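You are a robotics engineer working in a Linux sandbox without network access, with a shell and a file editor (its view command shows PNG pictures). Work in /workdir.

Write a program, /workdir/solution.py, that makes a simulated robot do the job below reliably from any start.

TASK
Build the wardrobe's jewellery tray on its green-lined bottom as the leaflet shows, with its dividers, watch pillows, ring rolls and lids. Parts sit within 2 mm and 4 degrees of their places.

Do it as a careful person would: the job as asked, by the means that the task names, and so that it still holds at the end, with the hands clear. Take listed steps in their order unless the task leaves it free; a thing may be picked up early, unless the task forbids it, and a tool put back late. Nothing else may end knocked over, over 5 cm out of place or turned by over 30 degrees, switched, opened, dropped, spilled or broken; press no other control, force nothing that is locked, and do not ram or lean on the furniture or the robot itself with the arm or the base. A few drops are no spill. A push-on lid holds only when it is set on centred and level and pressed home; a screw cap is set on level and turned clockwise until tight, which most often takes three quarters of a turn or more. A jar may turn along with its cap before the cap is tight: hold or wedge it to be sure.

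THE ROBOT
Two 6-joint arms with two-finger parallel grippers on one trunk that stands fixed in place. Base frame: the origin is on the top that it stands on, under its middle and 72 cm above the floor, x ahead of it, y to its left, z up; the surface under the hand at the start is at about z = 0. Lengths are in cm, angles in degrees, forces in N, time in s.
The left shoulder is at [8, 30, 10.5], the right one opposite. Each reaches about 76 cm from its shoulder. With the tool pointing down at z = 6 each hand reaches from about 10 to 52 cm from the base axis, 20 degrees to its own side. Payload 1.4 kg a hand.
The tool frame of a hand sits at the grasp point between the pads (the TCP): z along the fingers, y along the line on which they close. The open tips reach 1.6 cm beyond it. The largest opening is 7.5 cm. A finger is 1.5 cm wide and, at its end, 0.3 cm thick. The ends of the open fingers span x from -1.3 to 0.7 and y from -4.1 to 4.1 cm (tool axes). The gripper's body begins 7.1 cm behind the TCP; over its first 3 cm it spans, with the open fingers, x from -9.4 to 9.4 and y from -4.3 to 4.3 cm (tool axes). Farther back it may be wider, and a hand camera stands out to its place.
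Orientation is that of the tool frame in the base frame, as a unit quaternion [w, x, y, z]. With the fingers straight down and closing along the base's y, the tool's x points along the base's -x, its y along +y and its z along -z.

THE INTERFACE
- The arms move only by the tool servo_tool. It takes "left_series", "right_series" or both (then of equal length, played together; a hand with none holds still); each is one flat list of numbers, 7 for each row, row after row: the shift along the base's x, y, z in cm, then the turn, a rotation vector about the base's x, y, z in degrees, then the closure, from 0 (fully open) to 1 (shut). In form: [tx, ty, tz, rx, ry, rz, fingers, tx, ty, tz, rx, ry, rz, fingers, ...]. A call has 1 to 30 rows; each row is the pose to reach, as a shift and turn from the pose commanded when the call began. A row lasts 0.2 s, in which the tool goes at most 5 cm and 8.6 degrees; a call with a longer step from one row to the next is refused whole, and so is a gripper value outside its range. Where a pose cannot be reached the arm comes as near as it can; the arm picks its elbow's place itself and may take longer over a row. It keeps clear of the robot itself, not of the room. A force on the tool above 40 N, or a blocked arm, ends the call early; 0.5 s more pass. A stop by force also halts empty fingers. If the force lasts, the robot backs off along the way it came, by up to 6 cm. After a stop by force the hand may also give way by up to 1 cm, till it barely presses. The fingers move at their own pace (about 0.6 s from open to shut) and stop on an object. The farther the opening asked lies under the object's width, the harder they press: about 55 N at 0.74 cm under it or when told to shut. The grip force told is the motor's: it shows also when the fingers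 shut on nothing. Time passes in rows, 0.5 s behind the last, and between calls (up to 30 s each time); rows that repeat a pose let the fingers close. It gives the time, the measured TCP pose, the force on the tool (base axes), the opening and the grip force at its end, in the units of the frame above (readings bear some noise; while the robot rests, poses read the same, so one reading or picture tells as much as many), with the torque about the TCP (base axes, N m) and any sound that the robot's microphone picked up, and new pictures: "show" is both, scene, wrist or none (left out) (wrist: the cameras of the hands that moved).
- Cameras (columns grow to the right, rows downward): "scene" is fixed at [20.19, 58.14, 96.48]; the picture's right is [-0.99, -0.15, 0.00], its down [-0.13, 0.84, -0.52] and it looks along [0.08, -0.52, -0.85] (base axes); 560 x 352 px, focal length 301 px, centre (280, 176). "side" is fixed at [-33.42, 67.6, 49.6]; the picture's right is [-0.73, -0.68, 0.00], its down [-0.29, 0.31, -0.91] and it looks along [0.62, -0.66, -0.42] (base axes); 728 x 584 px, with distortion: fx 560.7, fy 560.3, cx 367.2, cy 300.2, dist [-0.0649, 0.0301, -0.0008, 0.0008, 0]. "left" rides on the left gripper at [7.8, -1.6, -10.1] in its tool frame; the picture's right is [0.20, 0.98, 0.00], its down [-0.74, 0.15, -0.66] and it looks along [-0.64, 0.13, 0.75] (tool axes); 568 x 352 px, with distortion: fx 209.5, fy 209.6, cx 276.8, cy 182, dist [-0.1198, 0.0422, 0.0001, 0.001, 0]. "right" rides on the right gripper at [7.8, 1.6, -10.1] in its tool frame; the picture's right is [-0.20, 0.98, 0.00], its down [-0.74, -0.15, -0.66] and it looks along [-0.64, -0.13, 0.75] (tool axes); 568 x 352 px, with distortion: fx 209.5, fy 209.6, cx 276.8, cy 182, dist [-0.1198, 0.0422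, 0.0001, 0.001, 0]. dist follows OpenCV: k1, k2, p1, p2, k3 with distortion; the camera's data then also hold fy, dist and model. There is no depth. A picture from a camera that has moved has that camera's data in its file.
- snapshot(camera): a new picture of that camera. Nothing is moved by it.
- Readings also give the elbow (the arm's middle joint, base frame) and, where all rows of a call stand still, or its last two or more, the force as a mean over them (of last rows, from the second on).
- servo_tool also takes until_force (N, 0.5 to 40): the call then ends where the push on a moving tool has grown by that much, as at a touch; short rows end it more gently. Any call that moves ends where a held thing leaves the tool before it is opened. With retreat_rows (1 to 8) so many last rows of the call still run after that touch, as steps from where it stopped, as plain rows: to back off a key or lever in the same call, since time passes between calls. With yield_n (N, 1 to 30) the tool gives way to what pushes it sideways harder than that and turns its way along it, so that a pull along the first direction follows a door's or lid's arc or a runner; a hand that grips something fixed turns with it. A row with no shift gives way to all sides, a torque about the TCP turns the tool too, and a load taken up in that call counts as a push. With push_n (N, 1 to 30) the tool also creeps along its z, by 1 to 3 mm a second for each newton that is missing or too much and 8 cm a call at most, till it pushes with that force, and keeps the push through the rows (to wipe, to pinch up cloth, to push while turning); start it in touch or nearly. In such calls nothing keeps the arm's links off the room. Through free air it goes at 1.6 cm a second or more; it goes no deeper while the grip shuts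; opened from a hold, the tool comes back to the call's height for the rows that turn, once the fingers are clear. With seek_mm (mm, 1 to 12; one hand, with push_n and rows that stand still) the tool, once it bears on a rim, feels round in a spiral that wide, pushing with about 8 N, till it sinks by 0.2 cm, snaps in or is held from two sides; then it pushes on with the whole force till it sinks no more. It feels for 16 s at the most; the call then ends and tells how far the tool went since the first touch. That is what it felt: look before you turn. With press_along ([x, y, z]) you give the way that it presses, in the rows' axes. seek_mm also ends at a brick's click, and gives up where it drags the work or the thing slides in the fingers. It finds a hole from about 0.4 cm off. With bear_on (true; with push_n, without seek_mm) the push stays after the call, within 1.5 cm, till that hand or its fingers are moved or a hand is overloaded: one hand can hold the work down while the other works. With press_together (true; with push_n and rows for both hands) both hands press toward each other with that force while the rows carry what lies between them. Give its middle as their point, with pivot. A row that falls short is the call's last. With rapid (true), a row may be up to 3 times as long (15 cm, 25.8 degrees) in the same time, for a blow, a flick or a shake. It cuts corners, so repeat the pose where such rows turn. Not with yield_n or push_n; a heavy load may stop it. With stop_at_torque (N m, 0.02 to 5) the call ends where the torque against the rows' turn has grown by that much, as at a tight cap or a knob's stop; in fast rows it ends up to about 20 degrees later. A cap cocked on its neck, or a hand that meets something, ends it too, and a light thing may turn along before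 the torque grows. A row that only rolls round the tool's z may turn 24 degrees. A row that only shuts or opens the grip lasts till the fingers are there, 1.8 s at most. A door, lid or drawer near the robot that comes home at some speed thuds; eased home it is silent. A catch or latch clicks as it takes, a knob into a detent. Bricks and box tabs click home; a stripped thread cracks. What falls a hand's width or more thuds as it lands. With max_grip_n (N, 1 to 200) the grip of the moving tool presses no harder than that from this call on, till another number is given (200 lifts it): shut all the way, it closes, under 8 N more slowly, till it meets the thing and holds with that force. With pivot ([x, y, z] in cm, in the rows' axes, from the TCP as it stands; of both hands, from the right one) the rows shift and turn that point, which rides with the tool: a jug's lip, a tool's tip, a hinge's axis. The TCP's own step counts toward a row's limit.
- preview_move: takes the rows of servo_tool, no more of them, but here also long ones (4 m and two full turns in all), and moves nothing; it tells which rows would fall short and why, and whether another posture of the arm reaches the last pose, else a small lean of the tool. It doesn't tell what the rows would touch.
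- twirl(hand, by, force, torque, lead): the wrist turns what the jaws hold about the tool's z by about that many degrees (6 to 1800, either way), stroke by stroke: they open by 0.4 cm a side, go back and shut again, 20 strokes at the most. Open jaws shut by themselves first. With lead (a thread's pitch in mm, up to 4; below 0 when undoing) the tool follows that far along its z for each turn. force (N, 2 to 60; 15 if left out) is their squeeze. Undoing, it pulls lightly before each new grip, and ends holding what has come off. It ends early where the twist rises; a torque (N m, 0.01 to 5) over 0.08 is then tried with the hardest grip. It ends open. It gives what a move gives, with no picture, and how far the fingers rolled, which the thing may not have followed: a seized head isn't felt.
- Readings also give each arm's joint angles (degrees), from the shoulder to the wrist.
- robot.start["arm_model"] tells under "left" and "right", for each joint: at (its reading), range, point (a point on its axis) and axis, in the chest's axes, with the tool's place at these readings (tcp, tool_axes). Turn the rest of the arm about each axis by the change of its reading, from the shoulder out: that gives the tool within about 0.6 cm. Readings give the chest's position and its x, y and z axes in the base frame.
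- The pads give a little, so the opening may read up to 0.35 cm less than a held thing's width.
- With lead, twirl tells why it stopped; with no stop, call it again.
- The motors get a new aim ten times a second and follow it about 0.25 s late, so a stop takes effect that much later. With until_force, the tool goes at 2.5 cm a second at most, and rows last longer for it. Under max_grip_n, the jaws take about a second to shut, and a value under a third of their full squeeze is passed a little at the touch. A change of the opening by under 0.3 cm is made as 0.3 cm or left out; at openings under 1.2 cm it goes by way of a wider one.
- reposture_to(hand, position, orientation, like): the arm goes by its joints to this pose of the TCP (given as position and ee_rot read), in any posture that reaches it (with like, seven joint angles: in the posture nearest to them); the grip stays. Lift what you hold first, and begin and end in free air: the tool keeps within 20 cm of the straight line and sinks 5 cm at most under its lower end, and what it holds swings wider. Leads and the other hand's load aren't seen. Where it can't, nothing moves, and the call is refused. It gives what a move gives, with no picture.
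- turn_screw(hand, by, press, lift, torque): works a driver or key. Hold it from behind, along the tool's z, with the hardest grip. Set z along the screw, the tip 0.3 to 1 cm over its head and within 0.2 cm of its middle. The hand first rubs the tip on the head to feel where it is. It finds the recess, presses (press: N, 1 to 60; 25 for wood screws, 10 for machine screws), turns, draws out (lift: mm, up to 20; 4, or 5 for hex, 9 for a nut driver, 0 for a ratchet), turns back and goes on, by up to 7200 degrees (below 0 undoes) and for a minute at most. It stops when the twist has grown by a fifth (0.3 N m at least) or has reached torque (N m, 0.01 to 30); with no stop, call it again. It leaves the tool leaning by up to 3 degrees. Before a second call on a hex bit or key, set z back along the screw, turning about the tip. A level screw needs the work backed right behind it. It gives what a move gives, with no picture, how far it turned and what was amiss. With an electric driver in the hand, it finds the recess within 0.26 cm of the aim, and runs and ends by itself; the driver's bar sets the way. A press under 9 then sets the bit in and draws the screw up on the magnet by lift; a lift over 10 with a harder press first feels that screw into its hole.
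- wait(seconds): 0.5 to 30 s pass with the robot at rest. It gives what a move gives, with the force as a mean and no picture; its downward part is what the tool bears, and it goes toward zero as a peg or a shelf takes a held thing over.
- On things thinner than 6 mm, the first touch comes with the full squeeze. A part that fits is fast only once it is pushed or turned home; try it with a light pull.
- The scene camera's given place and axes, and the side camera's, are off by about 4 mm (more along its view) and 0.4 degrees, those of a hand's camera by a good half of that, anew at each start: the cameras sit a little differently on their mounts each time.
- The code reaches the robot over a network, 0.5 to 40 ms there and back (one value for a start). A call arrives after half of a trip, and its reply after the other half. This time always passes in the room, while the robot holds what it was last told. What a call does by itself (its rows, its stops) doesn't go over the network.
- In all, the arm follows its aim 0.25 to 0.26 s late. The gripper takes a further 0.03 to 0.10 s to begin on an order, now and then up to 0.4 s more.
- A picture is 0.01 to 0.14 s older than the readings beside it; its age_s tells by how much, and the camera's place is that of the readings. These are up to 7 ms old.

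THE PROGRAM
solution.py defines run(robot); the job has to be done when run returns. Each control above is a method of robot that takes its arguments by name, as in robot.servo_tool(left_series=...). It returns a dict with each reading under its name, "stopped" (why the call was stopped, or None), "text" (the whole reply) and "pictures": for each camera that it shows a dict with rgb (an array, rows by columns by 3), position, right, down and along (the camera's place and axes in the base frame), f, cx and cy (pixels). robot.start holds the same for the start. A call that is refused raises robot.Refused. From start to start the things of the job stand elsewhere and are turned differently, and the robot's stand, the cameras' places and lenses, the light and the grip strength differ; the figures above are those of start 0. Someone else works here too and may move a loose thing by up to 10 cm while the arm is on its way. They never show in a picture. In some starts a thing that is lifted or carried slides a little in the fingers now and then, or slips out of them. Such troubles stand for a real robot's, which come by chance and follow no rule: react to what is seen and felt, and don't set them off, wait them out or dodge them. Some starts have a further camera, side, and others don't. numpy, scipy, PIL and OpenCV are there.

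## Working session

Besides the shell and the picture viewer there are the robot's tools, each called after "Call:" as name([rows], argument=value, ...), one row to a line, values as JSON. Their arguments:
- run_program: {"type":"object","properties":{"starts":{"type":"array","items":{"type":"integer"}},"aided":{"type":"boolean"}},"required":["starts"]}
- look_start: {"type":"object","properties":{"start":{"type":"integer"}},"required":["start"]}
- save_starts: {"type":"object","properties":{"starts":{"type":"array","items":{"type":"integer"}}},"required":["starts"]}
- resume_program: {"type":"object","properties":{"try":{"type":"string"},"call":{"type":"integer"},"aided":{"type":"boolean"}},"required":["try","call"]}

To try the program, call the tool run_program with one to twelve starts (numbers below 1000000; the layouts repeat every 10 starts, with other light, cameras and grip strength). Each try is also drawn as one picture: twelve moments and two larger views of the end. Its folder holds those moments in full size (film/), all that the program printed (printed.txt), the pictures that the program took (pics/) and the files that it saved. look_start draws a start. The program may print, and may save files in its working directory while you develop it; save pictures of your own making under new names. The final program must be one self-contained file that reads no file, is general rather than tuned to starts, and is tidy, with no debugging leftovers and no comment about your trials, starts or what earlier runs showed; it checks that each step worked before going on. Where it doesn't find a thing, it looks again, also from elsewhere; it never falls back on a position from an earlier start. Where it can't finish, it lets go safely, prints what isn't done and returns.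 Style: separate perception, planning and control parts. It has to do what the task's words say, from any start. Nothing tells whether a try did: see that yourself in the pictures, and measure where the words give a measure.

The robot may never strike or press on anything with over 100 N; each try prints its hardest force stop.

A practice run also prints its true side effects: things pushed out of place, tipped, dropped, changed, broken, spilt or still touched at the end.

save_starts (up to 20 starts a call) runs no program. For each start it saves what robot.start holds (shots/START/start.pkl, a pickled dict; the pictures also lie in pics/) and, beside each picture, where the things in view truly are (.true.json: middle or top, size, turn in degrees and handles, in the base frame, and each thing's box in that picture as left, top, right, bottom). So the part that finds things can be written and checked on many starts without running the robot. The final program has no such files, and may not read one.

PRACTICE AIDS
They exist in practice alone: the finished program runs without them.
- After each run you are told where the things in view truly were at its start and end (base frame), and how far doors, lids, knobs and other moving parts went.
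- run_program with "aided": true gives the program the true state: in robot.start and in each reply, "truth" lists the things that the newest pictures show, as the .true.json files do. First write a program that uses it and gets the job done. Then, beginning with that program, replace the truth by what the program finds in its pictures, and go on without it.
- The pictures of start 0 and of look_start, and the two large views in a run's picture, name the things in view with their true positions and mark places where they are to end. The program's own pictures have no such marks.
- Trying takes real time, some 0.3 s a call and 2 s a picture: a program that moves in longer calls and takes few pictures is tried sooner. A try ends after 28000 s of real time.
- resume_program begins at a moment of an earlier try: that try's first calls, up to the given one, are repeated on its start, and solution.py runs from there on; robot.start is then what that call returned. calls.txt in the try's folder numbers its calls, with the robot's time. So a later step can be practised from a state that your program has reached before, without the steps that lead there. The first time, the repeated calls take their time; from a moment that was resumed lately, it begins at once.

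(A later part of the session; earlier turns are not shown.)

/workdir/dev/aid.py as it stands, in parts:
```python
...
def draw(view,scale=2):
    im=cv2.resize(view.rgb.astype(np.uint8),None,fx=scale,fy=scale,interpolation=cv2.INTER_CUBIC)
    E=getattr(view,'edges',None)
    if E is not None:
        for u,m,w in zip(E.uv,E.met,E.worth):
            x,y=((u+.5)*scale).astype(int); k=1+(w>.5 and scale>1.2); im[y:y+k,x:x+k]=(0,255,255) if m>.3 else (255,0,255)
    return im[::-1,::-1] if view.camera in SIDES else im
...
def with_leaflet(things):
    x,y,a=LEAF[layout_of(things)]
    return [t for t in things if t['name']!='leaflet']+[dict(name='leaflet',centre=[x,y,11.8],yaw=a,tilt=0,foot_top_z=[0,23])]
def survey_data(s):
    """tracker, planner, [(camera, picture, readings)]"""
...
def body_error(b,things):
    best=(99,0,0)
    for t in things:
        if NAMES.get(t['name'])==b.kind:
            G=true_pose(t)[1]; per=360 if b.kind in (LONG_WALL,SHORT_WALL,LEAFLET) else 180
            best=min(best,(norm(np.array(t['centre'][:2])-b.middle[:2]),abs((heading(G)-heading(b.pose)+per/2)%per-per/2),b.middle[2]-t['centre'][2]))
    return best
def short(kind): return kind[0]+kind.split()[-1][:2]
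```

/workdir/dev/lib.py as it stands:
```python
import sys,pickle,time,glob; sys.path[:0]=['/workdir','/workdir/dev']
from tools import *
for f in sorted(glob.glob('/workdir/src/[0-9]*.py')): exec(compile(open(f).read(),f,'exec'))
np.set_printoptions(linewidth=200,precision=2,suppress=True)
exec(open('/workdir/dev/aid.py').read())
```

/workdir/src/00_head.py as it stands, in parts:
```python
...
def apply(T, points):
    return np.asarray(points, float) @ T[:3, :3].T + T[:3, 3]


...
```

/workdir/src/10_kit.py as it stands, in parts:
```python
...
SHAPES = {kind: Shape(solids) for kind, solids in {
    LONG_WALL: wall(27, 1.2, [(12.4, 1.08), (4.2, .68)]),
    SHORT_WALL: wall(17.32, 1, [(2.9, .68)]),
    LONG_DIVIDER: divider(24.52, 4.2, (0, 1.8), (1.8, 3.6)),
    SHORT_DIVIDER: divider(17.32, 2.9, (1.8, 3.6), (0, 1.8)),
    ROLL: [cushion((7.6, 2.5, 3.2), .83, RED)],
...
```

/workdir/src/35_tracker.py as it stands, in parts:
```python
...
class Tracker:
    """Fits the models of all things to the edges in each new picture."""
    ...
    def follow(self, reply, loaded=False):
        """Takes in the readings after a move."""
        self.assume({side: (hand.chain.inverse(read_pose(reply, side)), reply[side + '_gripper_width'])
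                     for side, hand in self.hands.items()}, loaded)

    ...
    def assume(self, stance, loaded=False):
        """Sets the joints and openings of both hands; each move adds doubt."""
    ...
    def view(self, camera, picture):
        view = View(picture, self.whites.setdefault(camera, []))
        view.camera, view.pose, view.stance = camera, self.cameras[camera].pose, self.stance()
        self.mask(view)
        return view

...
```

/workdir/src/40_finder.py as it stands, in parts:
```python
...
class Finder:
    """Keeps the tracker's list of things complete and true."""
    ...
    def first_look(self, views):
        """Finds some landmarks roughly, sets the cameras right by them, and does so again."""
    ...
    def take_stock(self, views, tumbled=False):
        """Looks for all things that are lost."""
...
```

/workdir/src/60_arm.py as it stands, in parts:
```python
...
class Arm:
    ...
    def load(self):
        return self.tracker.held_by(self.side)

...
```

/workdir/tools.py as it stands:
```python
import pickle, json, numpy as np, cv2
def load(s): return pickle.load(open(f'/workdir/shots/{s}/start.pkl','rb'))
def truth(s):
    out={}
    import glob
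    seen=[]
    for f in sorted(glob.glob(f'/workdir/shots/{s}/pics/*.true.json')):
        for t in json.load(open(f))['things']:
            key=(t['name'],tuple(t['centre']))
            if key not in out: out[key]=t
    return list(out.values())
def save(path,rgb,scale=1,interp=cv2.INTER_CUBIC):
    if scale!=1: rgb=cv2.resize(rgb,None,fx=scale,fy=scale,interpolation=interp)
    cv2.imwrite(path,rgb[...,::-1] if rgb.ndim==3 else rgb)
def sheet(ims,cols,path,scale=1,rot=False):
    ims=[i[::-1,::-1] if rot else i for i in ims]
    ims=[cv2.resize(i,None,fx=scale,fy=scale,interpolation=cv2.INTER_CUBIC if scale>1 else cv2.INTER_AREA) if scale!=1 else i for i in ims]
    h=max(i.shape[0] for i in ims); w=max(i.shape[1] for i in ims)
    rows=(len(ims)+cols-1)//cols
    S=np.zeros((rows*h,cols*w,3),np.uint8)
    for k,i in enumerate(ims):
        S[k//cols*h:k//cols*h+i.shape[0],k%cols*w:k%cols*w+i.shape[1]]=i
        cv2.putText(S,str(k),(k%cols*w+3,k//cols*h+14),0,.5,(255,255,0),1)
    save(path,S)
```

Call:
run_program(starts=[50,51,52,53,54,55,56,57,58,59], aided=true)

```text
start 50: the program ran to its end; ended at 46 s after 23 calls; force stops 0; side effects: none; picture: runs/015_start50/film.png
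truly, at the start (base frame, cm): lined tray bottom middle [24.9, -1.6, 1.2], turned -160.0 degrees; long tray wall middle [22.2, 34.3, 3.2], turned -83.0 degrees; short tray wall middle [27.6, -24.2, 3.2], turned -179.0 degrees; long divider middle [31.1, 35.4, 2.7], turned -83.0 degrees; short divider middle [27.7, -33.2, 2.7], turned 1.0 degrees; watch pillow middle [55.3, 31.2, 1.9], turned -100.0 degrees; ring roll middle [29.1, -53.5, 1.6], turned -97.0 degrees; cell lid middle [42.7, -24.0, 1.3], turned -95.0 degrees; long tray wall middle [26.6, 34.9, 3.2], turned 97.0 degrees; short tray wall middle [27.6, -28.7, 3.2], turned 1.0 degrees; long divider middle [35.6, 36.0, 2.7], turned -83.0 degrees; short divider middle [27.7, -37.7, 2.7], turned 1.0 degrees; watch pillow middle [53.1, 7.4, 1.9], turned 46.0 degrees; ring roll middle [34.7, -51.8, 1.6], turned -85.0 degrees; cell lid middle [41.3, -45.9, 1.3], turned 100.0 degrees; long board holder middle [28.9, 35.1, 1.1], turned -83.0 degrees
truly, at the end (base frame, cm): lined tray bottom middle [24.9, -1.6, 1.2], turned -160.0 degrees; long tray wall middle [22.2, 34.3, 3.2], turned -83.0 degrees; short tray wall middle [27.6, -24.2, 3.2], turned -179.0 degrees; long divider middle [31.1, 35.4, 2.7], turned -83.0 degrees; short divider middle [27.7, -33.2, 2.7], turned 1.0 degrees; watch pillow middle [55.3, 31.2, 1.9], turned -100.0 degrees; ring roll middle [29.1, -53.5, 1.6], turned -97.0 degrees; cell lid middle [42.7, -24.0, 1.3], turned -95.0 degrees; long tray wall middle [26.6, 34.9, 3.2], turned 97.0 degrees; short tray wall middle [27.6, -28.7, 3.2], turned 1.0 degrees; long divider middle [35.6, 36.0, 2.7], turned -83.0 degrees; short divider middle [27.7, -37.7, 2.7], turned 1.0 degrees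; watch pillow middle [53.1, 7.4, 1.9], turned 46.0 degrees; ring roll middle [34.7, -51.8, 1.6], turned -85.0 degrees; cell lid middle [41.3, -45.9, 1.3], turned 100.0 degrees; long board holder middle [28.9, 35.1, 1.1], turned -83.0 degrees

start 51: the program ran to its end; ended at 46 s after 23 calls; force stops 0; side effects: none; picture: runs/015_start51/film.png
truly, at the start (base frame, cm): lined tray bottom middle [32.5, -9.0, 1.2], turned -176.0 degrees; long tray wall middle [24.7, 20.0, 3.2], turned -97.0 degrees; short tray wall middle [30.7, -38.5, 3.2], turned 177.0 degrees; long divider middle [33.6, 18.9, 2.7], turned -97.0 degrees; short divider middle [30.3, -47.5, 2.7], turned -3.0 degrees; watch pillow middle [59.2, 19.2, 1.9], turned 81.0 degrees; ring roll middle [12.1, -47.8, 1.6], turned -161.0 degrees; cell lid middle [45.0, -41.1, 1.3], turned -83.0 degrees; long tray wall middle [12.0, 5.3, 2.3], turned 72.0 degrees; short tray wall middle [30.5, -43.0, 3.2], turned -3.0 degrees; long divider middle [38.1, 18.3, 2.7], turned -97.0 degrees; short divider middle [30.1, -52.0, 2.7], turned -3.0 degrees; watch pillow middle [57.3, 7.8, 1.9], turned -148.0 degrees; ring roll middle [13.1, -59.1, 1.6], turned -105.0 degrees; cell lid middle [25.4, -68.8, 1.3], turned 177.0 degrees; long board holder middle [31.4, 19.1, 1.1], turned -97.0 degrees
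truly, at the end (base frame, cm): lined tray bottom middle [32.5, -9.0, 1.2], turned -176.0 degrees; long tray wall middle [24.7, 20.0, 3.2], turned -97.0 degrees; short tray wall middle [30.7, -38.5, 3.2], turned 177.0 degrees; long divider middle [33.6, 18.9, 2.7], turned -97.0 degrees; short divider middle [30.3, -47.5, 2.7], turned -3.0 degrees; watch pillow middle [59.2, 19.2, 1.9], turned 81.0 degrees; ring roll middle [12.1, -47.8, 1.6], turned -161.0 degrees; cell lid middle [45.0, -41.1, 1.3], turned -83.0 degrees; long tray wall middle [12.0, 5.3, 2.3], turned 72.0 degrees; short tray wall middle [30.5, -43.0, 3.2], turned -3.0 degrees; long divider middle [38.1, 18.3, 2.7], turned -97.0 degrees; short divider middle [30.1, -52.0, 2.7], turned -3.0 degrees; watch pillow middle [57.3, 7.8, 1.9], turned -148.0 degrees; ring roll middle [13.1, -59.1, 1.6], turned -105.0 degrees; cell lid middle [25.4, -68.8, 1.3], turned 177.0 degrees; long board holder middle [31.4, 19.1, 1.1], turned -97.0 degrees

start 52: the program ran to its end; ended at 50 s after 23 calls; force stops 0; side effects: none; picture: runs/015_start52/film.png
truly, at the start (base frame, cm): lined tray bottom middle [31.7, 13.2, 1.2], turned -93.0 degrees; long tray wall middle [15.1, 46.5, 2.3], turned -77.0 degrees; short tray wall middle [26.5, -7.1, 3.2], turned 180.0 degrees; long divider middle [36.6, 50.1, 2.7], turned -89.0 degrees; short divider middle [26.5, -16.1, 2.7], turned 0.0 degrees; watch pillow middle [62.9, 34.3, 1.9], turned 74.0 degrees; ring roll middle [12.5, 10.3, 1.6], turned -11.0 degrees; cell lid middle [55.6, 21.5, 1.3], turned -67.0 degrees; long tray wall middle [32.1, 50.0, 3.2], turned 91.0 degrees; short tray wall middle [26.5, -11.6, 3.2], turned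 0.0 degrees; long divider middle [41.1, 50.2, 2.7], turned -89.0 degrees; short divider middle [26.5, -20.6, 2.7], turned 0.0 degrees; watch pillow middle [47.8, 32.7, 1.9], turned -19.0 degrees; ring roll middle [20.8, -29.8, 1.6], turned -95.0 degrees; cell lid middle [57.0, 9.9, 1.3], turned 91.0 degrees; long board holder middle [34.4, 50.0, 1.1], turned -89.0 degrees
truly, at the end (base frame, cm): lined tray bottom middle [31.7, 13.2, 1.2], turned -93.0 degrees; long tray wall middle [15.1, 46.5, 2.3], turned -77.0 degrees; short tray wall middle [26.5, -7.1, 3.2], turned 180.0 degrees; long divider middle [36.6, 50.1, 2.7], turned -89.0 degrees; short divider middle [26.5, -16.1, 2.7], turned 0.0 degrees; watch pillow middle [62.9, 34.3, 1.9], turned 74.0 degrees; ring roll middle [12.5, 10.3, 1.6], turned -11.0 degrees; cell lid middle [55.6, 21.5, 1.3], turned -67.0 degrees; long tray wall middle [32.1, 50.0, 3.2], turned 91.0 degrees; short tray wall middle [26.5, -11.6, 3.2], turned 0.0 degrees; long divider middle [41.1, 50.2, 2.7], turned -89.0 degrees; short divider middle [26.5, -20.6, 2.7], turned 0.0 degrees; watch pillow middle [47.8, 32.7, 1.9], turned -19.0 degrees; ring roll middle [20.8, -29.8, 1.6], turned -95.0 degrees; cell lid middle [57.0, 9.9, 1.3], turned 91.0 degrees; short board holder middle [26.5, -13.8, 1.1], turned -90.0 degrees

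start 53: the program ran to its end; ended at 49 s after 24 calls; force stops 0; side effects: none; picture: runs/015_start53/film.png
truly, at the start (base frame, cm): lined tray bottom middle [28.9, -22.8, 1.2], turned -91.0 degrees; long tray wall middle [55.6, 9.7, 2.3], turned -87.0 degrees; short tray wall middle [22.4, -45.0, 3.2], turned -171.0 degrees; long divider middle [19.7, 9.1, 2.7], turned -102.0 degrees; short divider middle [23.8, -53.9, 2.7], turned 9.0 degrees; watch pillow middle [41.3, 14.2, 1.9], turned 116.0 degrees; ring roll middle [3.1, -48.2, 1.6], turned -49.0 degrees; cell lid middle [47.7, -25.2, 1.3], turned 75.0 degrees; long tray wall middle [15.3, 10.1, 3.2], turned 78.0 degrees; short tray wall middle [23.1, -49.5, 3.2], turned 9.0 degrees; long divider middle [24.1, 8.2, 2.7], turned -102.0 degrees; short divider middle [24.5, -58.3, 2.7], turned 9.0 degrees; watch pillow middle [4.6, -10.7, 1.9], turned 170.0 degrees; ring roll middle [24.2, -71.1, 1.6], turned -33.0 degrees; cell lid middle [37.6, -45.4, 1.3], turned -86.0 degrees; short board holder middle [23.5, -51.7, 1.1], turned -81.0 degrees
truly, at the end (base frame, cm): lined tray bottom middle [28.9, -22.8, 1.2], turned -91.0 degrees; long tray wall middle [55.6, 9.7, 2.3], turned -87.0 degrees; short tray wall middle [22.4, -45.0, 3.2], turned -171.0 degrees; long divider middle [19.7, 9.1, 2.7], turned -102.0 degrees; short divider middle [23.8, -53.9, 2.7], turned 9.0 degrees; watch pillow middle [41.3, 14.2, 1.9], turned 116.0 degrees; ring roll middle [3.1, -48.2, 1.6], turned -49.0 degrees; cell lid middle [47.7, -25.2, 1.3], turned 75.0 degrees; long tray wall middle [15.3, 10.1, 3.2], turned 78.0 degrees; short tray wall middle [23.1, -49.5, 3.2], turned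 9.0 degrees; long divider middle [24.1, 8.2, 2.7], turned -102.0 degrees; short divider middle [24.5, -58.3, 2.7], turned 9.0 degrees; watch pillow middle [4.6, -10.7, 1.9], turned 170.0 degrees; ring roll middle [24.2, -71.1, 1.6], turned -33.0 degrees; cell lid middle [37.6, -45.4, 1.3], turned -86.0 degrees; long board holder middle [17.5, 9.6, 1.1], turned -102.0 degrees

start 54: the program ran to its end; ended at 43 s after 21 calls; force stops 0; side effects: none; picture: runs/015_start54/film.png
truly, at the start (base frame, cm): lined tray bottom middle [48.2, 24.6, 1.2], turned -169.0 degrees; long tray wall middle [14.0, 55.0, 3.2], turned -85.0 degrees; short tray wall middle [30.7, 2.2, 3.2], turned 176.0 degrees; long divider middle [23.0, 55.7, 2.7], turned -85.0 degrees; short divider middle [30.0, -6.7, 2.7], turned -4.0 degrees; watch pillow middle [37.9, 64.1, 1.9], turned 127.0 degrees; ring roll middle [28.4, -19.5, 1.6], turned 148.0 degrees; cell lid middle [14.1, 1.4, 1.3], turned 105.0 degrees; long tray wall middle [18.5, 55.3, 3.2], turned 95.0 degrees; short tray wall middle [30.3, -2.2, 3.2], turned -4.0 degrees; long divider middle [27.5, 56.1, 2.7], turned -85.0 degrees; short divider middle [29.7, -11.2, 2.7], turned -4.0 degrees; watch pillow middle [15.2, 19.8, 1.9], turned 97.0 degrees; ring roll middle [31.5, -27.4, 1.6], turned 20.0 degrees; cell lid middle [42.8, -10.1, 1.3], turned -93.0 degrees; leaflet middle [59.9, -10.0, 11.8], turned -90.0 degrees
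truly, at the end (base frame, cm): lined tray bottom middle [48.2, 24.6, 1.2], turned -169.0 degrees; long tray wall middle [14.0, 55.0, 3.2], turned -85.0 degrees; short tray wall middle [30.7, 2.2, 3.2], turned 176.0 degrees; long divider middle [23.0, 55.7, 2.7], turned -85.0 degrees; short divider middle [30.0, -6.7, 2.7], turned -4.0 degrees; watch pillow middle [37.9, 64.1, 1.9], turned 127.0 degrees; ring roll middle [28.4, -19.5, 1.6], turned 148.0 degrees; cell lid middle [14.1, 1.4, 1.3], turned 105.0 degrees; long tray wall middle [18.5, 55.3, 3.2], turned 95.0 degrees; short tray wall middle [30.3, -2.2, 3.2], turned -4.0 degrees; long divider middle [27.5, 56.1, 2.7], turned -85.0 degrees; short divider middle [29.7, -11.2, 2.7], turned -4.0 degrees; watch pillow middle [15.2, 19.8, 1.9], turned 97.0 degrees; ring roll middle [31.5, -27.4, 1.6], turned 20.0 degrees; cell lid middle [42.8, -10.1, 1.3], turned -93.0 degrees; long board holder middle [20.7, 55.5, 1.1], turned -85.0 degrees

start 55: the program ran to its end; ended at 43 s after 21 calls; force stops 0; side effects: none; picture: runs/015_start55/film.png
truly, at the start (base frame, cm): lined tray bottom middle [31.9, 22.5, 1.2], turned -91.0 degrees; long tray wall middle [22.3, 54.4, 3.2], turned -87.0 degrees; short tray wall middle [36.0, -2.6, 3.2], turned 154.0 degrees; long divider middle [31.2, 54.9, 2.7], turned -87.0 degrees; short divider middle [32.0, -10.7, 2.7], turned -26.0 degrees; watch pillow middle [56.2, 55.5, 1.9], turned -123.0 degrees; ring roll middle [16.1, 16.5, 1.6], turned -71.0 degrees; cell lid middle [54.0, 25.8, 1.3], turned 145.0 degrees; long tray wall middle [5.8, 53.2, 2.3], turned 45.0 degrees; short tray wall middle [34.0, -6.6, 3.2], turned -26.0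 degrees; long divider middle [35.7, 55.1, 2.7], turned -87.0 degrees; short divider middle [30.1, -14.7, 2.7], turned -26.0 degrees; watch pillow middle [53.5, 35.9, 1.9], turned -76.0 degrees; ring roll middle [21.2, -26.4, 1.6], turned 171.0 degrees; cell lid middle [41.5, -28.6, 1.3], turned 71.0 degrees; short board holder middle [33.0, -8.6, 1.1], turned -116.0 degrees
truly, at the end (base frame, cm): lined tray bottom middle [31.9, 22.5, 1.2], turned -91.0 degrees; long tray wall middle [22.3, 54.4, 3.2], turned -87.0 degrees; short tray wall middle [36.0, -2.6, 3.2], turned 154.0 degrees; long divider middle [31.2, 54.9, 2.7], turned -87.0 degrees; short divider middle [32.0, -10.7, 2.7], turned -26.0 degrees; watch pillow middle [56.2, 55.5, 1.9], turned -123.0 degrees; ring roll middle [16.1, 16.5, 1.6], turned -71.0 degrees; cell lid middle [54.0, 25.8, 1.3], turned 145.0 degrees; long tray wall middle [5.8, 53.2, 2.3], turned 45.0 degrees; short tray wall middle [34.0, -6.6, 3.2], turned -26.0 degrees; long divider middle [35.7, 55.1, 2.7], turned -87.0 degrees; short divider middle [30.1, -14.7, 2.7], turned -26.0 degrees; watch pillow middle [53.5, 35.9, 1.9], turned -76.0 degrees; ring roll middle [21.2, -26.4, 1.6], turned 171.0 degrees; cell lid middle [41.5, -28.6, 1.3], turned 71.0 degrees; long board holder middle [29.0, 54.7, 1.1], turned -87.0 degrees

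start 56: the program ran to its end; ended at 42 s after 21 calls; force stops 0; side effects: none; picture: runs/015_start56/film.png
truly, at the start (base frame, cm): lined tray bottom middle [33.1, 22.5, 1.2], turned -90.0 degrees; long tray wall middle [4.0, 63.7, 0.6], turned -107.0 degrees; short tray wall middle [18.2, -0.2, 3.2], turned -162.0 degrees; long divider middle [17.1, 53.4, 2.7], turned -113.0 degrees; short divider middle [20.9, -8.8, 2.7], turned 18.0 degrees; watch pillow middle [51.7, 55.1, 1.9], turned 94.0 degrees; ring roll middle [7.6, 14.4, 1.6], turned -151.0 degrees; cell lid middle [44.7, 2.5, 1.3], turned -92.0 degrees; long tray wall middle [13.0, 55.2, 3.2], turned 67.0 degrees; short tray wall middle [19.6, -4.5, 3.2], turned 18.0 degrees; long divider middle [21.3, 51.7, 2.7], turned -113.0 degrees; short divider middle [22.3, -13.1, 2.7], turned 18.0 degrees; watch pillow middle [49.8, 42.2, 1.9], turned 2.0 degrees; ring roll middle [40.4, -23.4, 1.6], turned -69.0 degrees; cell lid middle [36.0, -8.7, 1.3], turned -77.0 degrees; short board holder middle [20.2, -6.7, 1.1], turned -72.0 degrees
truly, at the end (base frame, cm): lined tray bottom middle [33.1, 22.5, 1.2], turned -90.0 degrees; long tray wall middle [4.0, 63.7, 0.6], turned -107.0 degrees; short tray wall middle [18.2, -0.2, 3.2], turned -162.0 degrees; long divider middle [17.1, 53.4, 2.7], turned -113.0 degrees; short divider middle [20.9, -8.8, 2.7], turned 18.0 degrees; watch pillow middle [51.7, 55.1, 1.9], turned 94.0 degrees; ring roll middle [7.6, 14.4, 1.6], turned -151.0 degrees; cell lid middle [44.7, 2.5, 1.3], turned -92.0 degrees; long tray wall middle [13.0, 55.2, 3.2], turned 67.0 degrees; short tray wall middle [19.6, -4.5, 3.2], turned 18.0 degrees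; long divider middle [21.3, 51.7, 2.7], turned -113.0 degrees; short divider middle [22.3, -13.1, 2.7], turned 18.0 degrees; watch pillow middle [49.8, 42.2, 1.9], turned 2.0 degrees; ring roll middle [40.4, -23.4, 1.6], turned -69.0 degrees; cell lid middle [36.0, -8.7, 1.3], turned -77.0 degrees; short board holder middle [20.2, -6.7, 1.1], turned -72.0 degrees

start 57: the program ran to its end; ended at 43 s after 21 calls; force stops 0; side effects: none; picture: runs/015_start57/film.png
truly, at the start (base frame, cm): lined tray bottom middle [40.6, 27.2, 1.2], turned 5.0 degrees; long tray wall middle [24.4, 55.3, 3.2], turned -91.0 degrees; short tray wall middle [30.1, 2.6, 3.2], turned -177.0 degrees; long divider middle [33.4, 55.2, 2.7], turned -91.0 degrees; short divider middle [30.5, -6.4, 2.7], turned 3.0 degrees; watch pillow middle [47.4, 43.9, 1.9], turned -162.0 degrees; ring roll middle [12.5, 7.3, 1.6], turned -129.0 degrees; cell lid middle [43.5, 3.0, 1.3], turned -90.0 degrees; long tray wall middle [4.4, 46.9, 2.3], turned 143.0 degrees; short tray wall middle [30.3, -1.9, 3.2], turned 3.0 degrees; long divider middle [37.9, 55.1, 2.7], turned -91.0 degrees; short divider middle [30.7, -10.9, 2.7], turned 3.0 degrees; watch pillow middle [57.0, 56.4, 1.9], turned -31.0 degrees; ring roll middle [28.3, -30.1, 1.6], turned -122.0 degrees; cell lid middle [34.6, -21.2, 1.3], turned -179.0 degrees; long board holder middle [31.2, 55.2, 1.1], turned -91.0 degrees
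truly, at the end (base frame, cm): lined tray bottom middle [40.6, 27.2, 1.2], turned 5.0 degrees; long tray wall middle [24.4, 55.3, 3.2], turned -91.0 degrees; short tray wall middle [30.1, 2.6, 3.2], turned -177.0 degrees; long divider middle [33.4, 55.2, 2.7], turned -91.0 degrees; short divider middle [30.5, -6.4, 2.7], turned 3.0 degrees; watch pillow middle [47.4, 43.9, 1.9], turned -162.0 degrees; ring roll middle [12.5, 7.3, 1.6], turned -129.0 degrees; cell lid middle [43.5, 3.0, 1.3], turned -90.0 degrees; long tray wall middle [4.4, 46.9, 2.3], turned 143.0 degrees; short tray wall middle [30.3, -1.9, 3.2], turned 3.0 degrees; long divider middle [37.9, 55.1, 2.7], turned -91.0 degrees; short divider middle [30.7, -10.9, 2.7], turned 3.0 degrees; watch pillow middle [57.0, 56.4, 1.9], turned -31.0 degrees; ring roll middle [28.3, -30.1, 1.6], turned -122.0 degrees; cell lid middle [34.6, -21.2, 1.3], turned -179.0 degrees; short board holder middle [30.4, -4.2, 1.1], turned -87.0 degrees

start 58: the program ran to its end; ended at 44 s after 21 calls; force stops 0; side effects: none; picture: runs/015_start58/film.png
truly, at the start (base frame, cm): lined tray bottom middle [26.5, 22.7, 1.2], turned 86.0 degrees; long tray wall middle [8.7, 52.5, 2.3], turned 55.0 degrees; short tray wall middle [25.9, 2.3, 3.2], turned -176.0 degrees; long divider middle [31.0, 56.9, 2.7], turned -98.0 degrees; short divider middle [26.4, -6.7, 2.7], turned 4.0 degrees; watch pillow middle [43.2, 55.2, 1.9], turned -92.0 degrees; ring roll middle [30.9, -23.0, 1.6], turned -39.0 degrees; cell lid middle [43.5, 3.0, 1.3], turned -90.0 degrees; long tray wall middle [53.4, 37.3, 2.3], turned 96.0 degrees; short tray wall middle [26.2, -2.2, 3.2], turned 4.0 degrees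; long divider middle [35.4, 56.2, 2.7], turned -98.0 degrees; short divider middle [26.7, -11.2, 2.7], turned 4.0 degrees; watch pillow middle [60.9, 51.3, 1.9], turned -114.0 degrees; ring roll middle [41.9, -28.8, 1.6], turned -38.0 degrees; cell lid middle [43.4, -10.5, 1.3], turned -96.0 degrees; long board holder middle [28.7, 57.2, 1.1], turned -98.0 degrees
truly, at the end (base frame, cm): lined tray bottom middle [26.5, 22.7, 1.2], turned 86.0 degrees; long tray wall middle [8.7, 52.5, 2.3], turned 55.0 degrees; short tray wall middle [25.9, 2.3, 3.2], turned -176.0 degrees; long divider middle [31.0, 56.9, 2.7], turned -98.0 degrees; short divider middle [26.4, -6.7, 2.7], turned 4.0 degrees; watch pillow middle [43.2, 55.2, 1.9], turned -92.0 degrees; ring roll middle [30.9, -23.0, 1.6], turned -39.0 degrees; cell lid middle [43.5, 3.0, 1.3], turned -90.0 degrees; long tray wall middle [53.4, 37.3, 2.3], turned 96.0 degrees; short tray wall middle [26.2, -2.2, 3.2], turned 4.0 degrees; long divider middle [35.4, 56.2, 2.7], turned -98.0 degrees; short divider middle [26.7, -11.2, 2.7], turned 4.0 degrees; watch pillow middle [60.9, 51.3, 1.9], turned -114.0 degrees; ring roll middle [41.9, -28.8, 1.6], turned -38.0 degrees; cell lid middle [43.4, -10.5, 1.3], turned -96.0 degrees; short board holder middle [26.3, -4.5, 1.1], turned -86.0 degrees

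start 59: the program ran to its end; ended at 45 s after 22 calls; force stops 0; side effects: none; picture: runs/015_start59/film.png
truly, at the start (base frame, cm): lined tray bottom middle [29.0, 20.0, 1.2], turned 10.0 degrees; long tray wall middle [18.8, 54.4, 3.2], turned -86.0 degrees; short tray wall middle [23.7, -7.1, 3.2], turned 158.0 degrees; long divider middle [27.8, 55.1, 2.7], turned -86.0 degrees; short divider middle [20.2, -15.4, 2.7], turned -22.0 degrees; watch pillow middle [44.2, 57.1, 1.9], turned 3.0 degrees; ring roll middle [23.7, -33.7, 1.6], turned -156.0 degrees; cell lid middle [38.7, -2.1, 1.3], turned -90.0 degrees; long tray wall middle [1.6, 49.1, 2.3], turned 73.0 degrees; short tray wall middle [21.9, -11.2, 3.2], turned -22.0 degrees; long divider middle [32.3, 55.4, 2.7], turned -86.0 degrees; short divider middle [18.5, -19.6, 2.7], turned -22.0 degrees; watch pillow middle [49.4, 38.7, 1.9], turned 69.0 degrees; ring roll middle [36.7, -23.7, 1.6], turned 46.0 degrees; cell lid middle [38.6, -12.0, 1.3], turned -92.0 degrees; leaflet middle [56.3, -17.4, 11.8], turned -93.0 degrees
truly, at the end (base frame, cm): lined tray bottom middle [29.0, 20.0, 1.2], turned 10.0 degrees; long tray wall middle [18.8, 54.4, 3.2], turned -86.0 degrees; short tray wall middle [23.7, -7.1, 3.2], turned 158.0 degrees; long divider middle [27.8, 55.1, 2.7], turned -86.0 degrees; short divider middle [20.2, -15.4, 2.7], turned -22.0 degrees; watch pillow middle [44.2, 57.1, 1.9], turned 3.0 degrees; ring roll middle [23.7, -33.7, 1.6], turned -156.0 degrees; cell lid middle [38.7, -2.1, 1.3], turned -90.0 degrees; long tray wall middle [1.6, 49.1, 2.3], turned 73.0 degrees; short tray wall middle [21.9, -11.2, 3.2], turned -22.0 degrees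; long divider middle [32.3, 55.4, 2.7], turned -86.0 degrees; short divider middle [18.5, -19.6, 2.7], turned -22.0 degrees; watch pillow middle [49.4, 38.7, 1.9], turned 69.0 degrees; ring roll middle [36.7, -23.7, 1.6], turned 46.0 degrees; cell lid middle [38.6, -12.0, 1.3], turned -92.0 degrees; short board holder middle [21.1, -13.3, 1.1], turned -112.0 degrees
```

```bash
cd /workdir; cat >> dev/aid.py <<'E'

def survey_views(s,side=True):
    """tracker, views, true things"""
    f=glob.glob('/workdir/runs/*_start%d/survey2.pkl'%s)
    if f:
        st,raw,things=pickle.load(open(f[-1],'rb')); tr=Tracker(st); views=[]
        for c,p,stance in raw:
            if c=='side' and not side: continue
            tr.assume(stance); views.append(tr.view(c,p))
        things=things+truth(s%10)+truth(s%10+10)
    else:
        tr,pl,shots,things=survey_data(s); views=[]
        for c,p,r in shots:
            if c=='side' and not side: continue
            tr.follow(r); views.append(tr.view(c,p))
    return tr,views,with_leaflet(things)
E
cat > dev/t22.py <<'E'
exec(open('/workdir/dev/lib.py').read())
import os
for s in map(int,sys.argv[1:]):
    tr,views,things=survey_views(s,'NOSIDE' not in os.environ); t0=time.time()
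    F=Finder(tr); F.first_look(views); F.take_stock(views)
    def err(b):
        e=body_error(b,things); return '' if e[0]<.7 and e[1]<3 and abs(e[2])<.4 or e[0]==99 else '(%.1f,%d,z%.1f)'%e
    print(s,'side' in tr.cameras,'%.0fs'%(time.time()-t0),*['%s%s %s%s'%('' if b.known else 'LOST:',short(b.kind),'|'.join('%d/%.1f'%(m.gain,m.gain/(m.most+1e-9)) for m in getattr(b,'tried',[])[-2:]),err(b) if b.known else '') for b in tr.stock if 'ALL' in os.environ or not b.known or err(b)],flush=True)
    if 'PIC' in os.environ: sheet([draw(v,1) for v in views if v.camera!='side'],3,'/workdir/tmp/a%d.png'%s)
E
export OMP_NUM_THREADS=1 OPENBLAS_NUM_THREADS=1; (PIC=1 python dev/t22.py 50 51 52 53 54 > tmp/o1 2>&1 &  PIC=1 python dev/t22.py 55 56 57 58 59 > tmp/o2 2>&1; wait); cat tmp/o1 tmp/o2
```

```text
50 True 49s ldi 62/0.9(0.8,0,z-0.0) wpi 184/0.8|139/0.7(0.7,0,z-0.0) wpi 92/0.8|78/0.7(0.7,0,z0.0) lli 190/0.8(0.7,0,z0.0) lli 121/0.8(0.7,0,z0.0) lle (0.8,2,z0.0)
51 True 50s lle (1.3,3,z0.0)
52 True 49s sdi 23/0.9(0.7,0,z0.0) rro 57/0.8|54/0.8(0.7,0,z-0.0) wpi 174/0.9|129/0.7(0.7,0,z-0.0)
53 True 47s lle (1.2,2,z0.0)
54 True 44s LOST:lwa 154/0.9|26/0.1 LOST:lwa  swa 111/0.9|36/0.2(52.9,98,z-0.9) ldi 24/0.8|20/0.3(1.8,0,z-0.9) LOST:ldi 14/0.6|13/0.5 lle (1.2,2,z0.0)
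55 True 50s lwa 116/0.8|-73/-0.3(0.3,0,z-0.9) ldi 96/0.8|176/0.8(94.2,87,z-2.4) ldi 48/0.7|73/0.7(94.7,87,z-2.4) lle (1.6,0,z0.0)
56 True 48s lwa 83/0.5|162/0.9(0.6,179,z0.0) wpi 98/0.9|82/0.8(0.7,1,z-0.0) lle (1.3,2,z0.0)
57 True 46s LOST:swa 4/0.0|-28/-1.1 ldi 83/0.6(2.2,0,z-0.0) ldi 26/0.6(1.1,4,z-0.0) wpi 94/0.8|55/0.5(0.3,6,z0.0)
58 True 48s lle (1.3,5,z0.0)
59 True 49s swa 180/0.8(0.7,0,z-0.0)
```

View /workdir/tmp/a54.png

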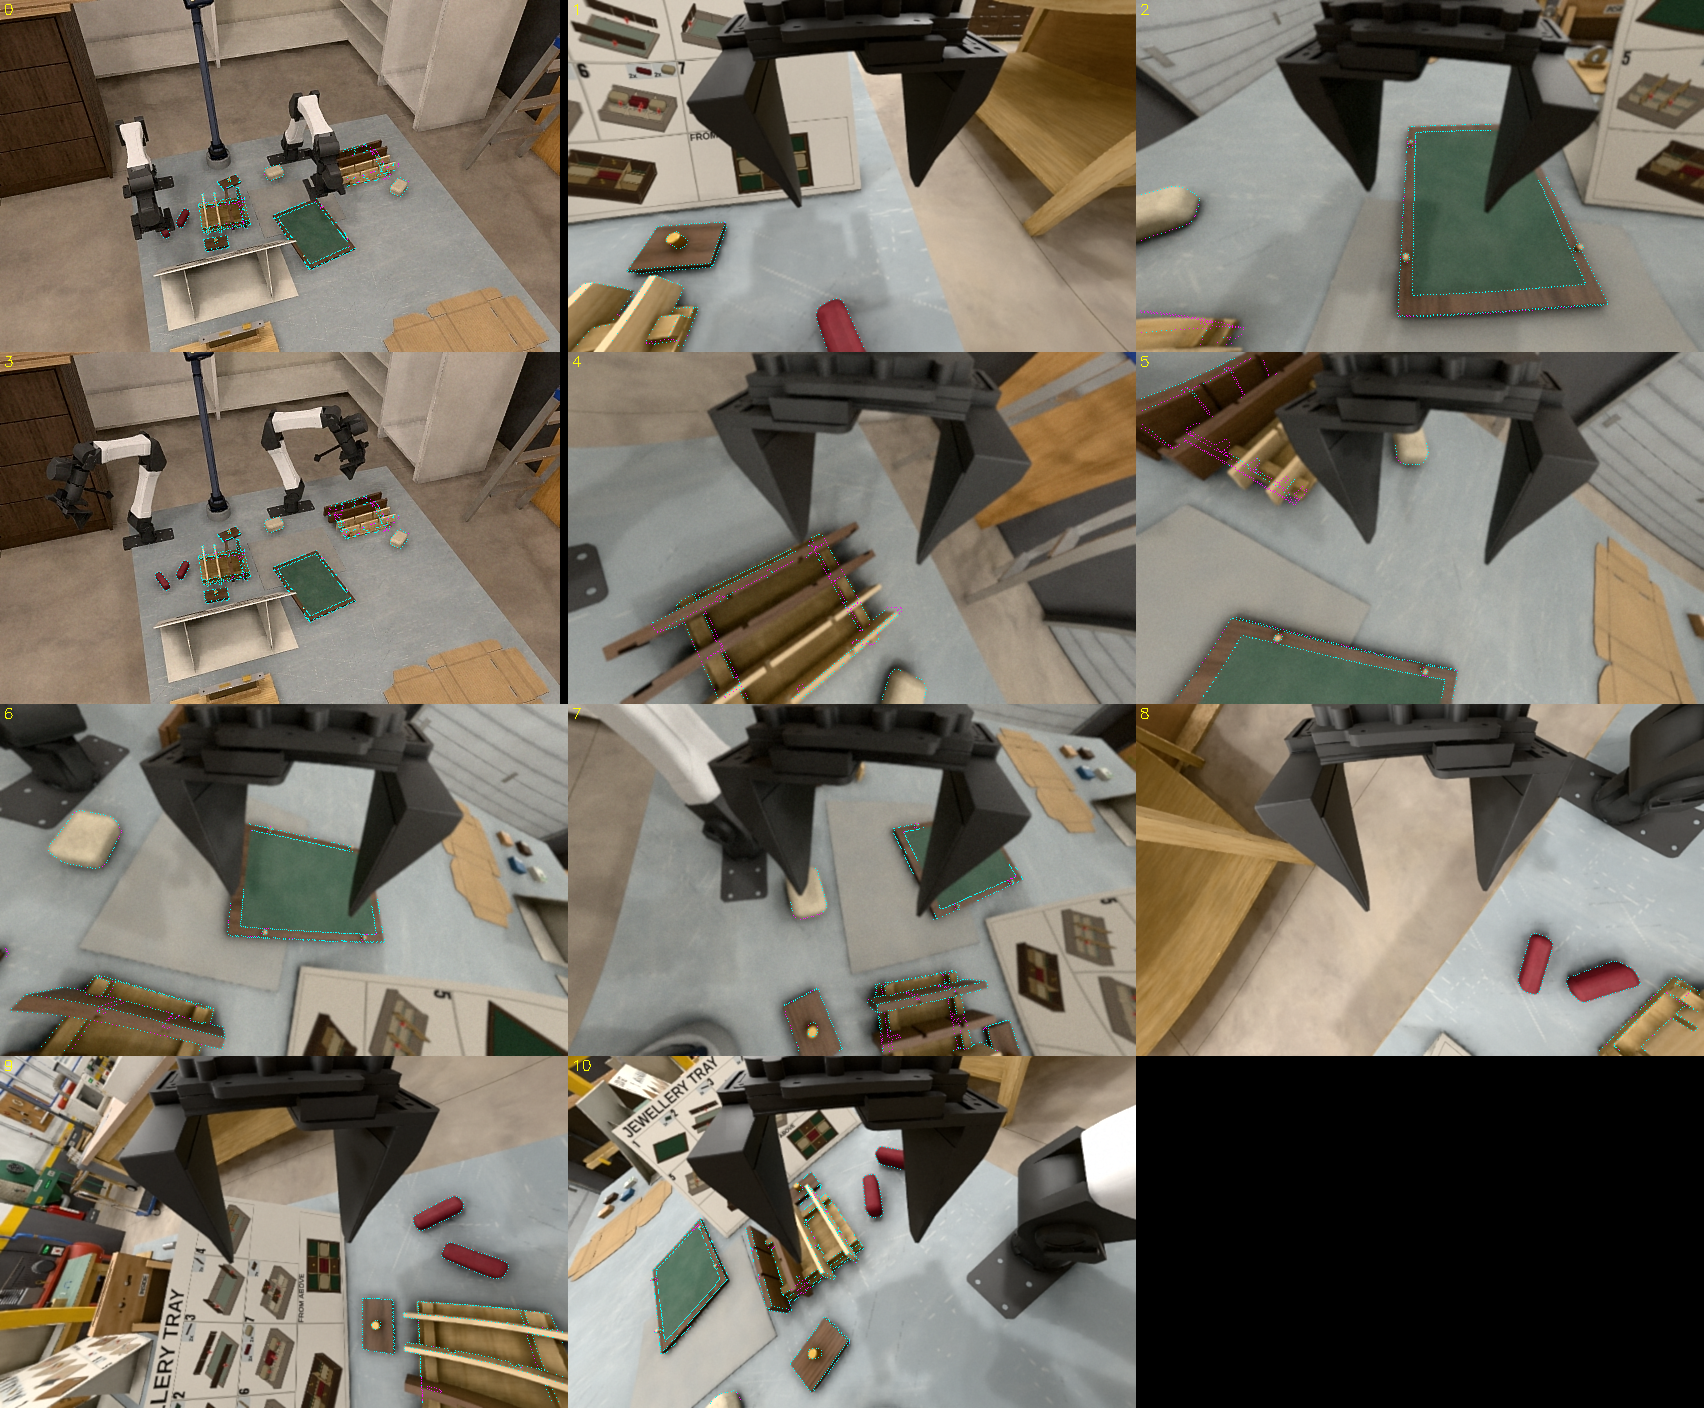

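```bash
cd /workdir; cat > dev/t23.py <<'E'
exec(open('/workdir/dev/lib.py').read())
import os
loc=Finder.locate
def locate(s,kind,w,how):
    m=loc(s,kind,w,how)
    def e(T):
        r=body_error(SimpleNamespace(kind=kind,pose=T,middle=apply(T,SHAPES[kind].middle)),things); return '(%.1f,%d,z%.1f)'%r
    print('  ',short(kind),how,'OK' if m else '--',*['%d/%.2f%s'%(t.gain,t.gain/(t.most+1e-9),e(t.pose)) for t in s.tried]); return m
Finder.locate=locate
rv=Tracker.review
def review(s,views):
    rv(s,views); print('REVIEW',*['%s(%.1f,%d,z%.1f)'%(short(b.kind),*body_error(b,things)) for b in s.bodies])
Tracker.review=review
for s in map(int,sys.argv[1:]):
    tr,views,things=survey_views(s,'NOSIDE' not in os.environ); t0=time.time()
    F=Finder(tr); F.first_look(views); F.take_stock(views)
E
export OMP_NUM_THREADS=1 OPENBLAS_NUM_THREADS=1; (python dev/t23.py 54 56 > tmp/o1 2>&1 &  python dev/t23.py 55 57 > tmp/o2 2>&1; wait); grep -v "rro \|wpi \|lli \|bbo " tmp/o1 tmp/o2 | cut -d: -f2-
```

```text
   lho 1 -- 446/0.38(61.6,80,z-0.1)
   sho 1 OK 559/0.64(0.4,0,z-0.1)
REVIEW rro(0.5,0,z0.0) wpi(0.5,0,z-0.0) wpi(58.8,25,z-0.0) sho(0.6,0,z-0.0) lle(29.0,53,z0.0)
   lho 1 -- 250/0.25(61.2,85,z-0.1)
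   sho 1 OK 584/0.78(0.6,1,z-0.1)
REVIEW rro(0.5,0,z-0.0) rro(0.5,0,z0.0) wpi(0.5,0,z0.0) wpi(0.5,0,z-0.0) bbo(0.5,0,z-0.0) sho(0.5,0,z-0.0) lle(1.2,2,z0.0)
   sdi 0 OK 29/0.94(0.9,0,z0.0)
   sdi 0 OK 21/0.86(0.5,1,z0.0)
   ldi 0 --
   swa 0 OK 80/0.62(0.8,179,z-0.0)
   swa 0 -- 12/0.14(0.9,0,z-0.0)
   lwa 0 --
   ldi 0 --
   swa 0 -- 10/0.13(0.8,0,z-0.0)
   lwa 0 --
   lho 1 OK 423/0.73(0.8,8,z-0.1)
   lwa 1 -- 154/0.87(0.2,0,z-1.0) 26/0.11(2.3,2,z-2.6)
   swa 1 OK 111/0.94(53.3,99,z-1.0) 36/0.23(52.0,108,z-2.7)
   ldi 1 OK 24/0.76(1.7,1,z-0.9) 20/0.35(96.8,85,z-2.4)
   ldi 1 -- 14/0.64(2.3,17,z-0.9) 13/0.54(1.6,1,z-2.4)
REVIEW swa(0.6,179,z-0.0) swa(52.9,98,z-0.9) ldi(1.8,0,z-0.9) sdi(0.6,0,z0.0) sdi(0.5,0,z0.0) rro(0.5,0,z-0.0) rro(0.5,0,z0.0) wpi(0.6,0,z-0.0) wpi(0.6,0,z-0.0) lli(0.7,0,z0.0) lli(0.6,0,z0.0) bbo(0.6,0,z0.0) lho(0.5,0,z-0.1) sho(0.5,0,z-0.0) lle(1.2,2,z0.0)
   lho 1 OK 503/0.74(0.6,0,z-0.1)
   sho 1 OK 491/0.68(0.3,2,z-0.1)
REVIEW rro(0.4,0,z-0.0) rro(0.5,0,z0.0) wpi(0.6,1,z-0.0) wpi(0.2,6,z0.6) bbo(0.6,0,z0.1) lho(0.7,0,z-0.0) sho(0.5,0,z-0.1) lle(0.7,2,z0.0)
   lho 1 OK 474/0.70(0.6,0,z-0.1)
   sho 1 OK 461/0.67(0.3,0,z-0.1)
REVIEW rro(0.4,0,z-0.0) rro(0.5,0,z0.0) wpi(0.7,0,z-0.0) wpi(0.8,1,z-0.0) bbo(0.6,0,z0.1) lho(0.6,1,z-0.0) sho(0.6,0,z-0.1) lle(1.3,2,z0.0)
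   sdi 0 OK 19/0.89(0.6,0,z-0.0)
   sdi 0 OK 15/0.88(0.5,0,z0.0)
   ldi 0 OK 25/0.92(0.5,0,z0.0)
   ldi 0 OK 21/0.84(0.9,0,z0.0)
   swa 0 OK 144/0.87(0.5,179,z-0.1)
   swa 0 OK 115/0.84(0.6,0,z-0.1)
   lwa 0 OK 178/0.88(0.6,1,z-0.0)
   lwa 0 -- -234/-1.67(5.9,3,z-0.0)
   lwa 0 -- -256/-1.83(4.9,0,z-0.0)
   lwa 1 OK 83/0.51(0.5,0,z1.6) 162/0.88(0.9,0,z0.0)
REVIEW lwa(0.6,0,z-0.0) lwa(0.6,179,z0.0) swa(0.5,179,z-0.1) swa(0.5,0,z-0.1) ldi(0.7,0,z0.0) ldi(0.7,0,z0.0) sdi(0.5,0,z-0.0) sdi(0.5,0,z-0.0) rro(0.5,0,z-0.0) rro(0.5,0,z-0.0) wpi(0.7,0,z-0.0) wpi(0.7,1,z-0.0) lli(0.6,0,z0.0) lli(0.5,0,z0.0) bbo(0.6,0,z0.1) lho(0.6,1,z0.0) sho(0.6,0,z-0.1) lle(1.3,2,z0.0)
   lho 1 OK 568/0.47(64.2,26,z-0.1)
   sho 1 OK 427/0.87(64.4,16,z-0.1)
REVIEW rro(0.4,0,z-0.0) rro(0.4,0,z0.0) wpi(0.4,0,z-0.0) wpi(0.4,0,z0.0) bbo(0.4,0,z0.1) lho(64.2,28,z-0.1) sho(64.2,28,z-0.1) lle(1.6,0,z0.0)
   lho 1 -- 317/0.27(63.7,30,z-0.1)
   sho 1 OK 652/0.82(0.8,0,z-0.1)
REVIEW rro(0.4,0,z-0.0) rro(0.4,0,z0.0) wpi(0.5,0,z-0.0) wpi(0.6,0,z0.0) bbo(0.4,0,z0.1) sho(0.3,0,z-0.0) lle(1.6,0,z0.0)
   sdi 0 OK 36/0.88(0.5,1,z0.0)
   sdi 0 OK 27/0.91(0.2,0,z0.0)
   ldi 0 --
   swa 0 OK 106/0.68(0.3,179,z-0.0)
   swa 0 OK 52/0.50(0.1,1,z-0.0)
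   lwa 0 --
   ldi 0 --
   lwa 0 --
   lho 1 OK 602/0.81(0.6,0,z-0.1)
   lwa 1 OK 222/0.90(0.4,179,z-0.0) 27/0.08(1.1,179,z-1.7)
   lwa 1 OK 116/0.80(0.3,179,z-1.0) -73/-0.30(1.1,177,z-2.6)
   ldi 1 OK 96/0.80(94.9,85,z-0.9) 176/0.79(94.5,87,z-2.4)
   ldi 1 OK 48/0.71(95.3,85,z-0.9) 73/0.69(94.6,87,z-2.4)
REVIEW lwa(0.3,0,z-0.1) lwa(0.3,0,z-0.9) swa(0.3,179,z-0.1) swa(0.3,0,z-0.0) ldi(94.2,87,z-2.4) ldi(94.7,87,z-2.4) sdi(0.4,0,z-0.0) sdi(0.3,0,z0.0) rro(0.3,0,z-0.0) rro(0.4,0,z0.0) wpi(0.4,0,z-0.0) wpi(0.5,0,z-0.0) lli(0.3,0,z0.0) lli(0.3,0,z0.0) bbo(0.3,0,z0.1) lho(0.4,0,z-0.0) sho(0.3,0,z-0.0) lle(1.6,0,z0.0)
   lho 1 OK 731/0.76(0.3,4,z-0.1)
   sho 1 OK 603/0.77(1.1,3,z-0.1)
REVIEW rro(0.3,0,z-0.3) rro(0.2,0,z-0.0) wpi(0.2,1,z-0.0) wpi(0.3,0,z-0.0) bbo(0.2,0,z-0.0) lho(0.2,0,z-0.0) sho(0.1,0,z-0.0) lle(0.4,0,z0.0)
   lho 1 OK 717/0.74(0.4,9,z-0.1)
   sho 1 OK 556/0.75(0.1,2,z-0.1)
REVIEW rro(0.1,0,z-0.0) rro(0.2,0,z-0.0) wpi(0.1,1,z-0.0) wpi(0.2,6,z0.0) bbo(0.2,0,z0.0) lho(0.3,7,z-0.1) sho(0.2,0,z-0.0) lle(0.4,0,z0.0)
   sdi 0 OK 59/0.88(0.1,0,z0.0)
   sdi 0 OK 18/0.88(0.1,1,z0.0)
   ldi 0 OK 83/0.55(1.6,7,z-0.0)
   ldi 0 OK 26/0.59(1.0,6,z-0.0)
   swa 0 OK 68/0.51(0.1,179,z-0.0)
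   swa 0 -- 34/0.25(0.1,0,z-0.0)
   lwa 0 OK 213/0.57(0.2,177,z-0.1)
   lwa 0 -- -481/-2.12(3.5,169,z-0.1)
   swa 0 -- 34/0.26(0.2,0,z-0.0)
   lwa 0 -- -414/-2.17(2.8,173,z-0.1)
   lwa 1 OK 142/0.74(0.2,178,z-0.0) -129/-0.37(1.0,177,z-1.7)
   swa 1 -- 4/0.04(0.6,1,z-1.0) -28/-1.15(19.5,9,z-2.7)
REVIEW lwa(0.1,179,z-0.1) lwa(0.1,179,z-0.1) swa(0.1,179,z-0.0) ldi(2.2,0,z-0.0) ldi(1.1,4,z-0.0) sdi(0.1,0,z-0.0) sdi(0.1,0,z0.0) rro(0.1,0,z-0.0) rro(0.2,0,z-0.0) wpi(0.1,1,z-0.0) wpi(0.3,6,z0.0) lli(0.2,0,z0.0) lli(0.1,0,z0.0) bbo(0.2,0,z0.1) lho(0.1,0,z-0.0) sho(0.2,0,z0.0) lle(0.4,0,z0.0)
```

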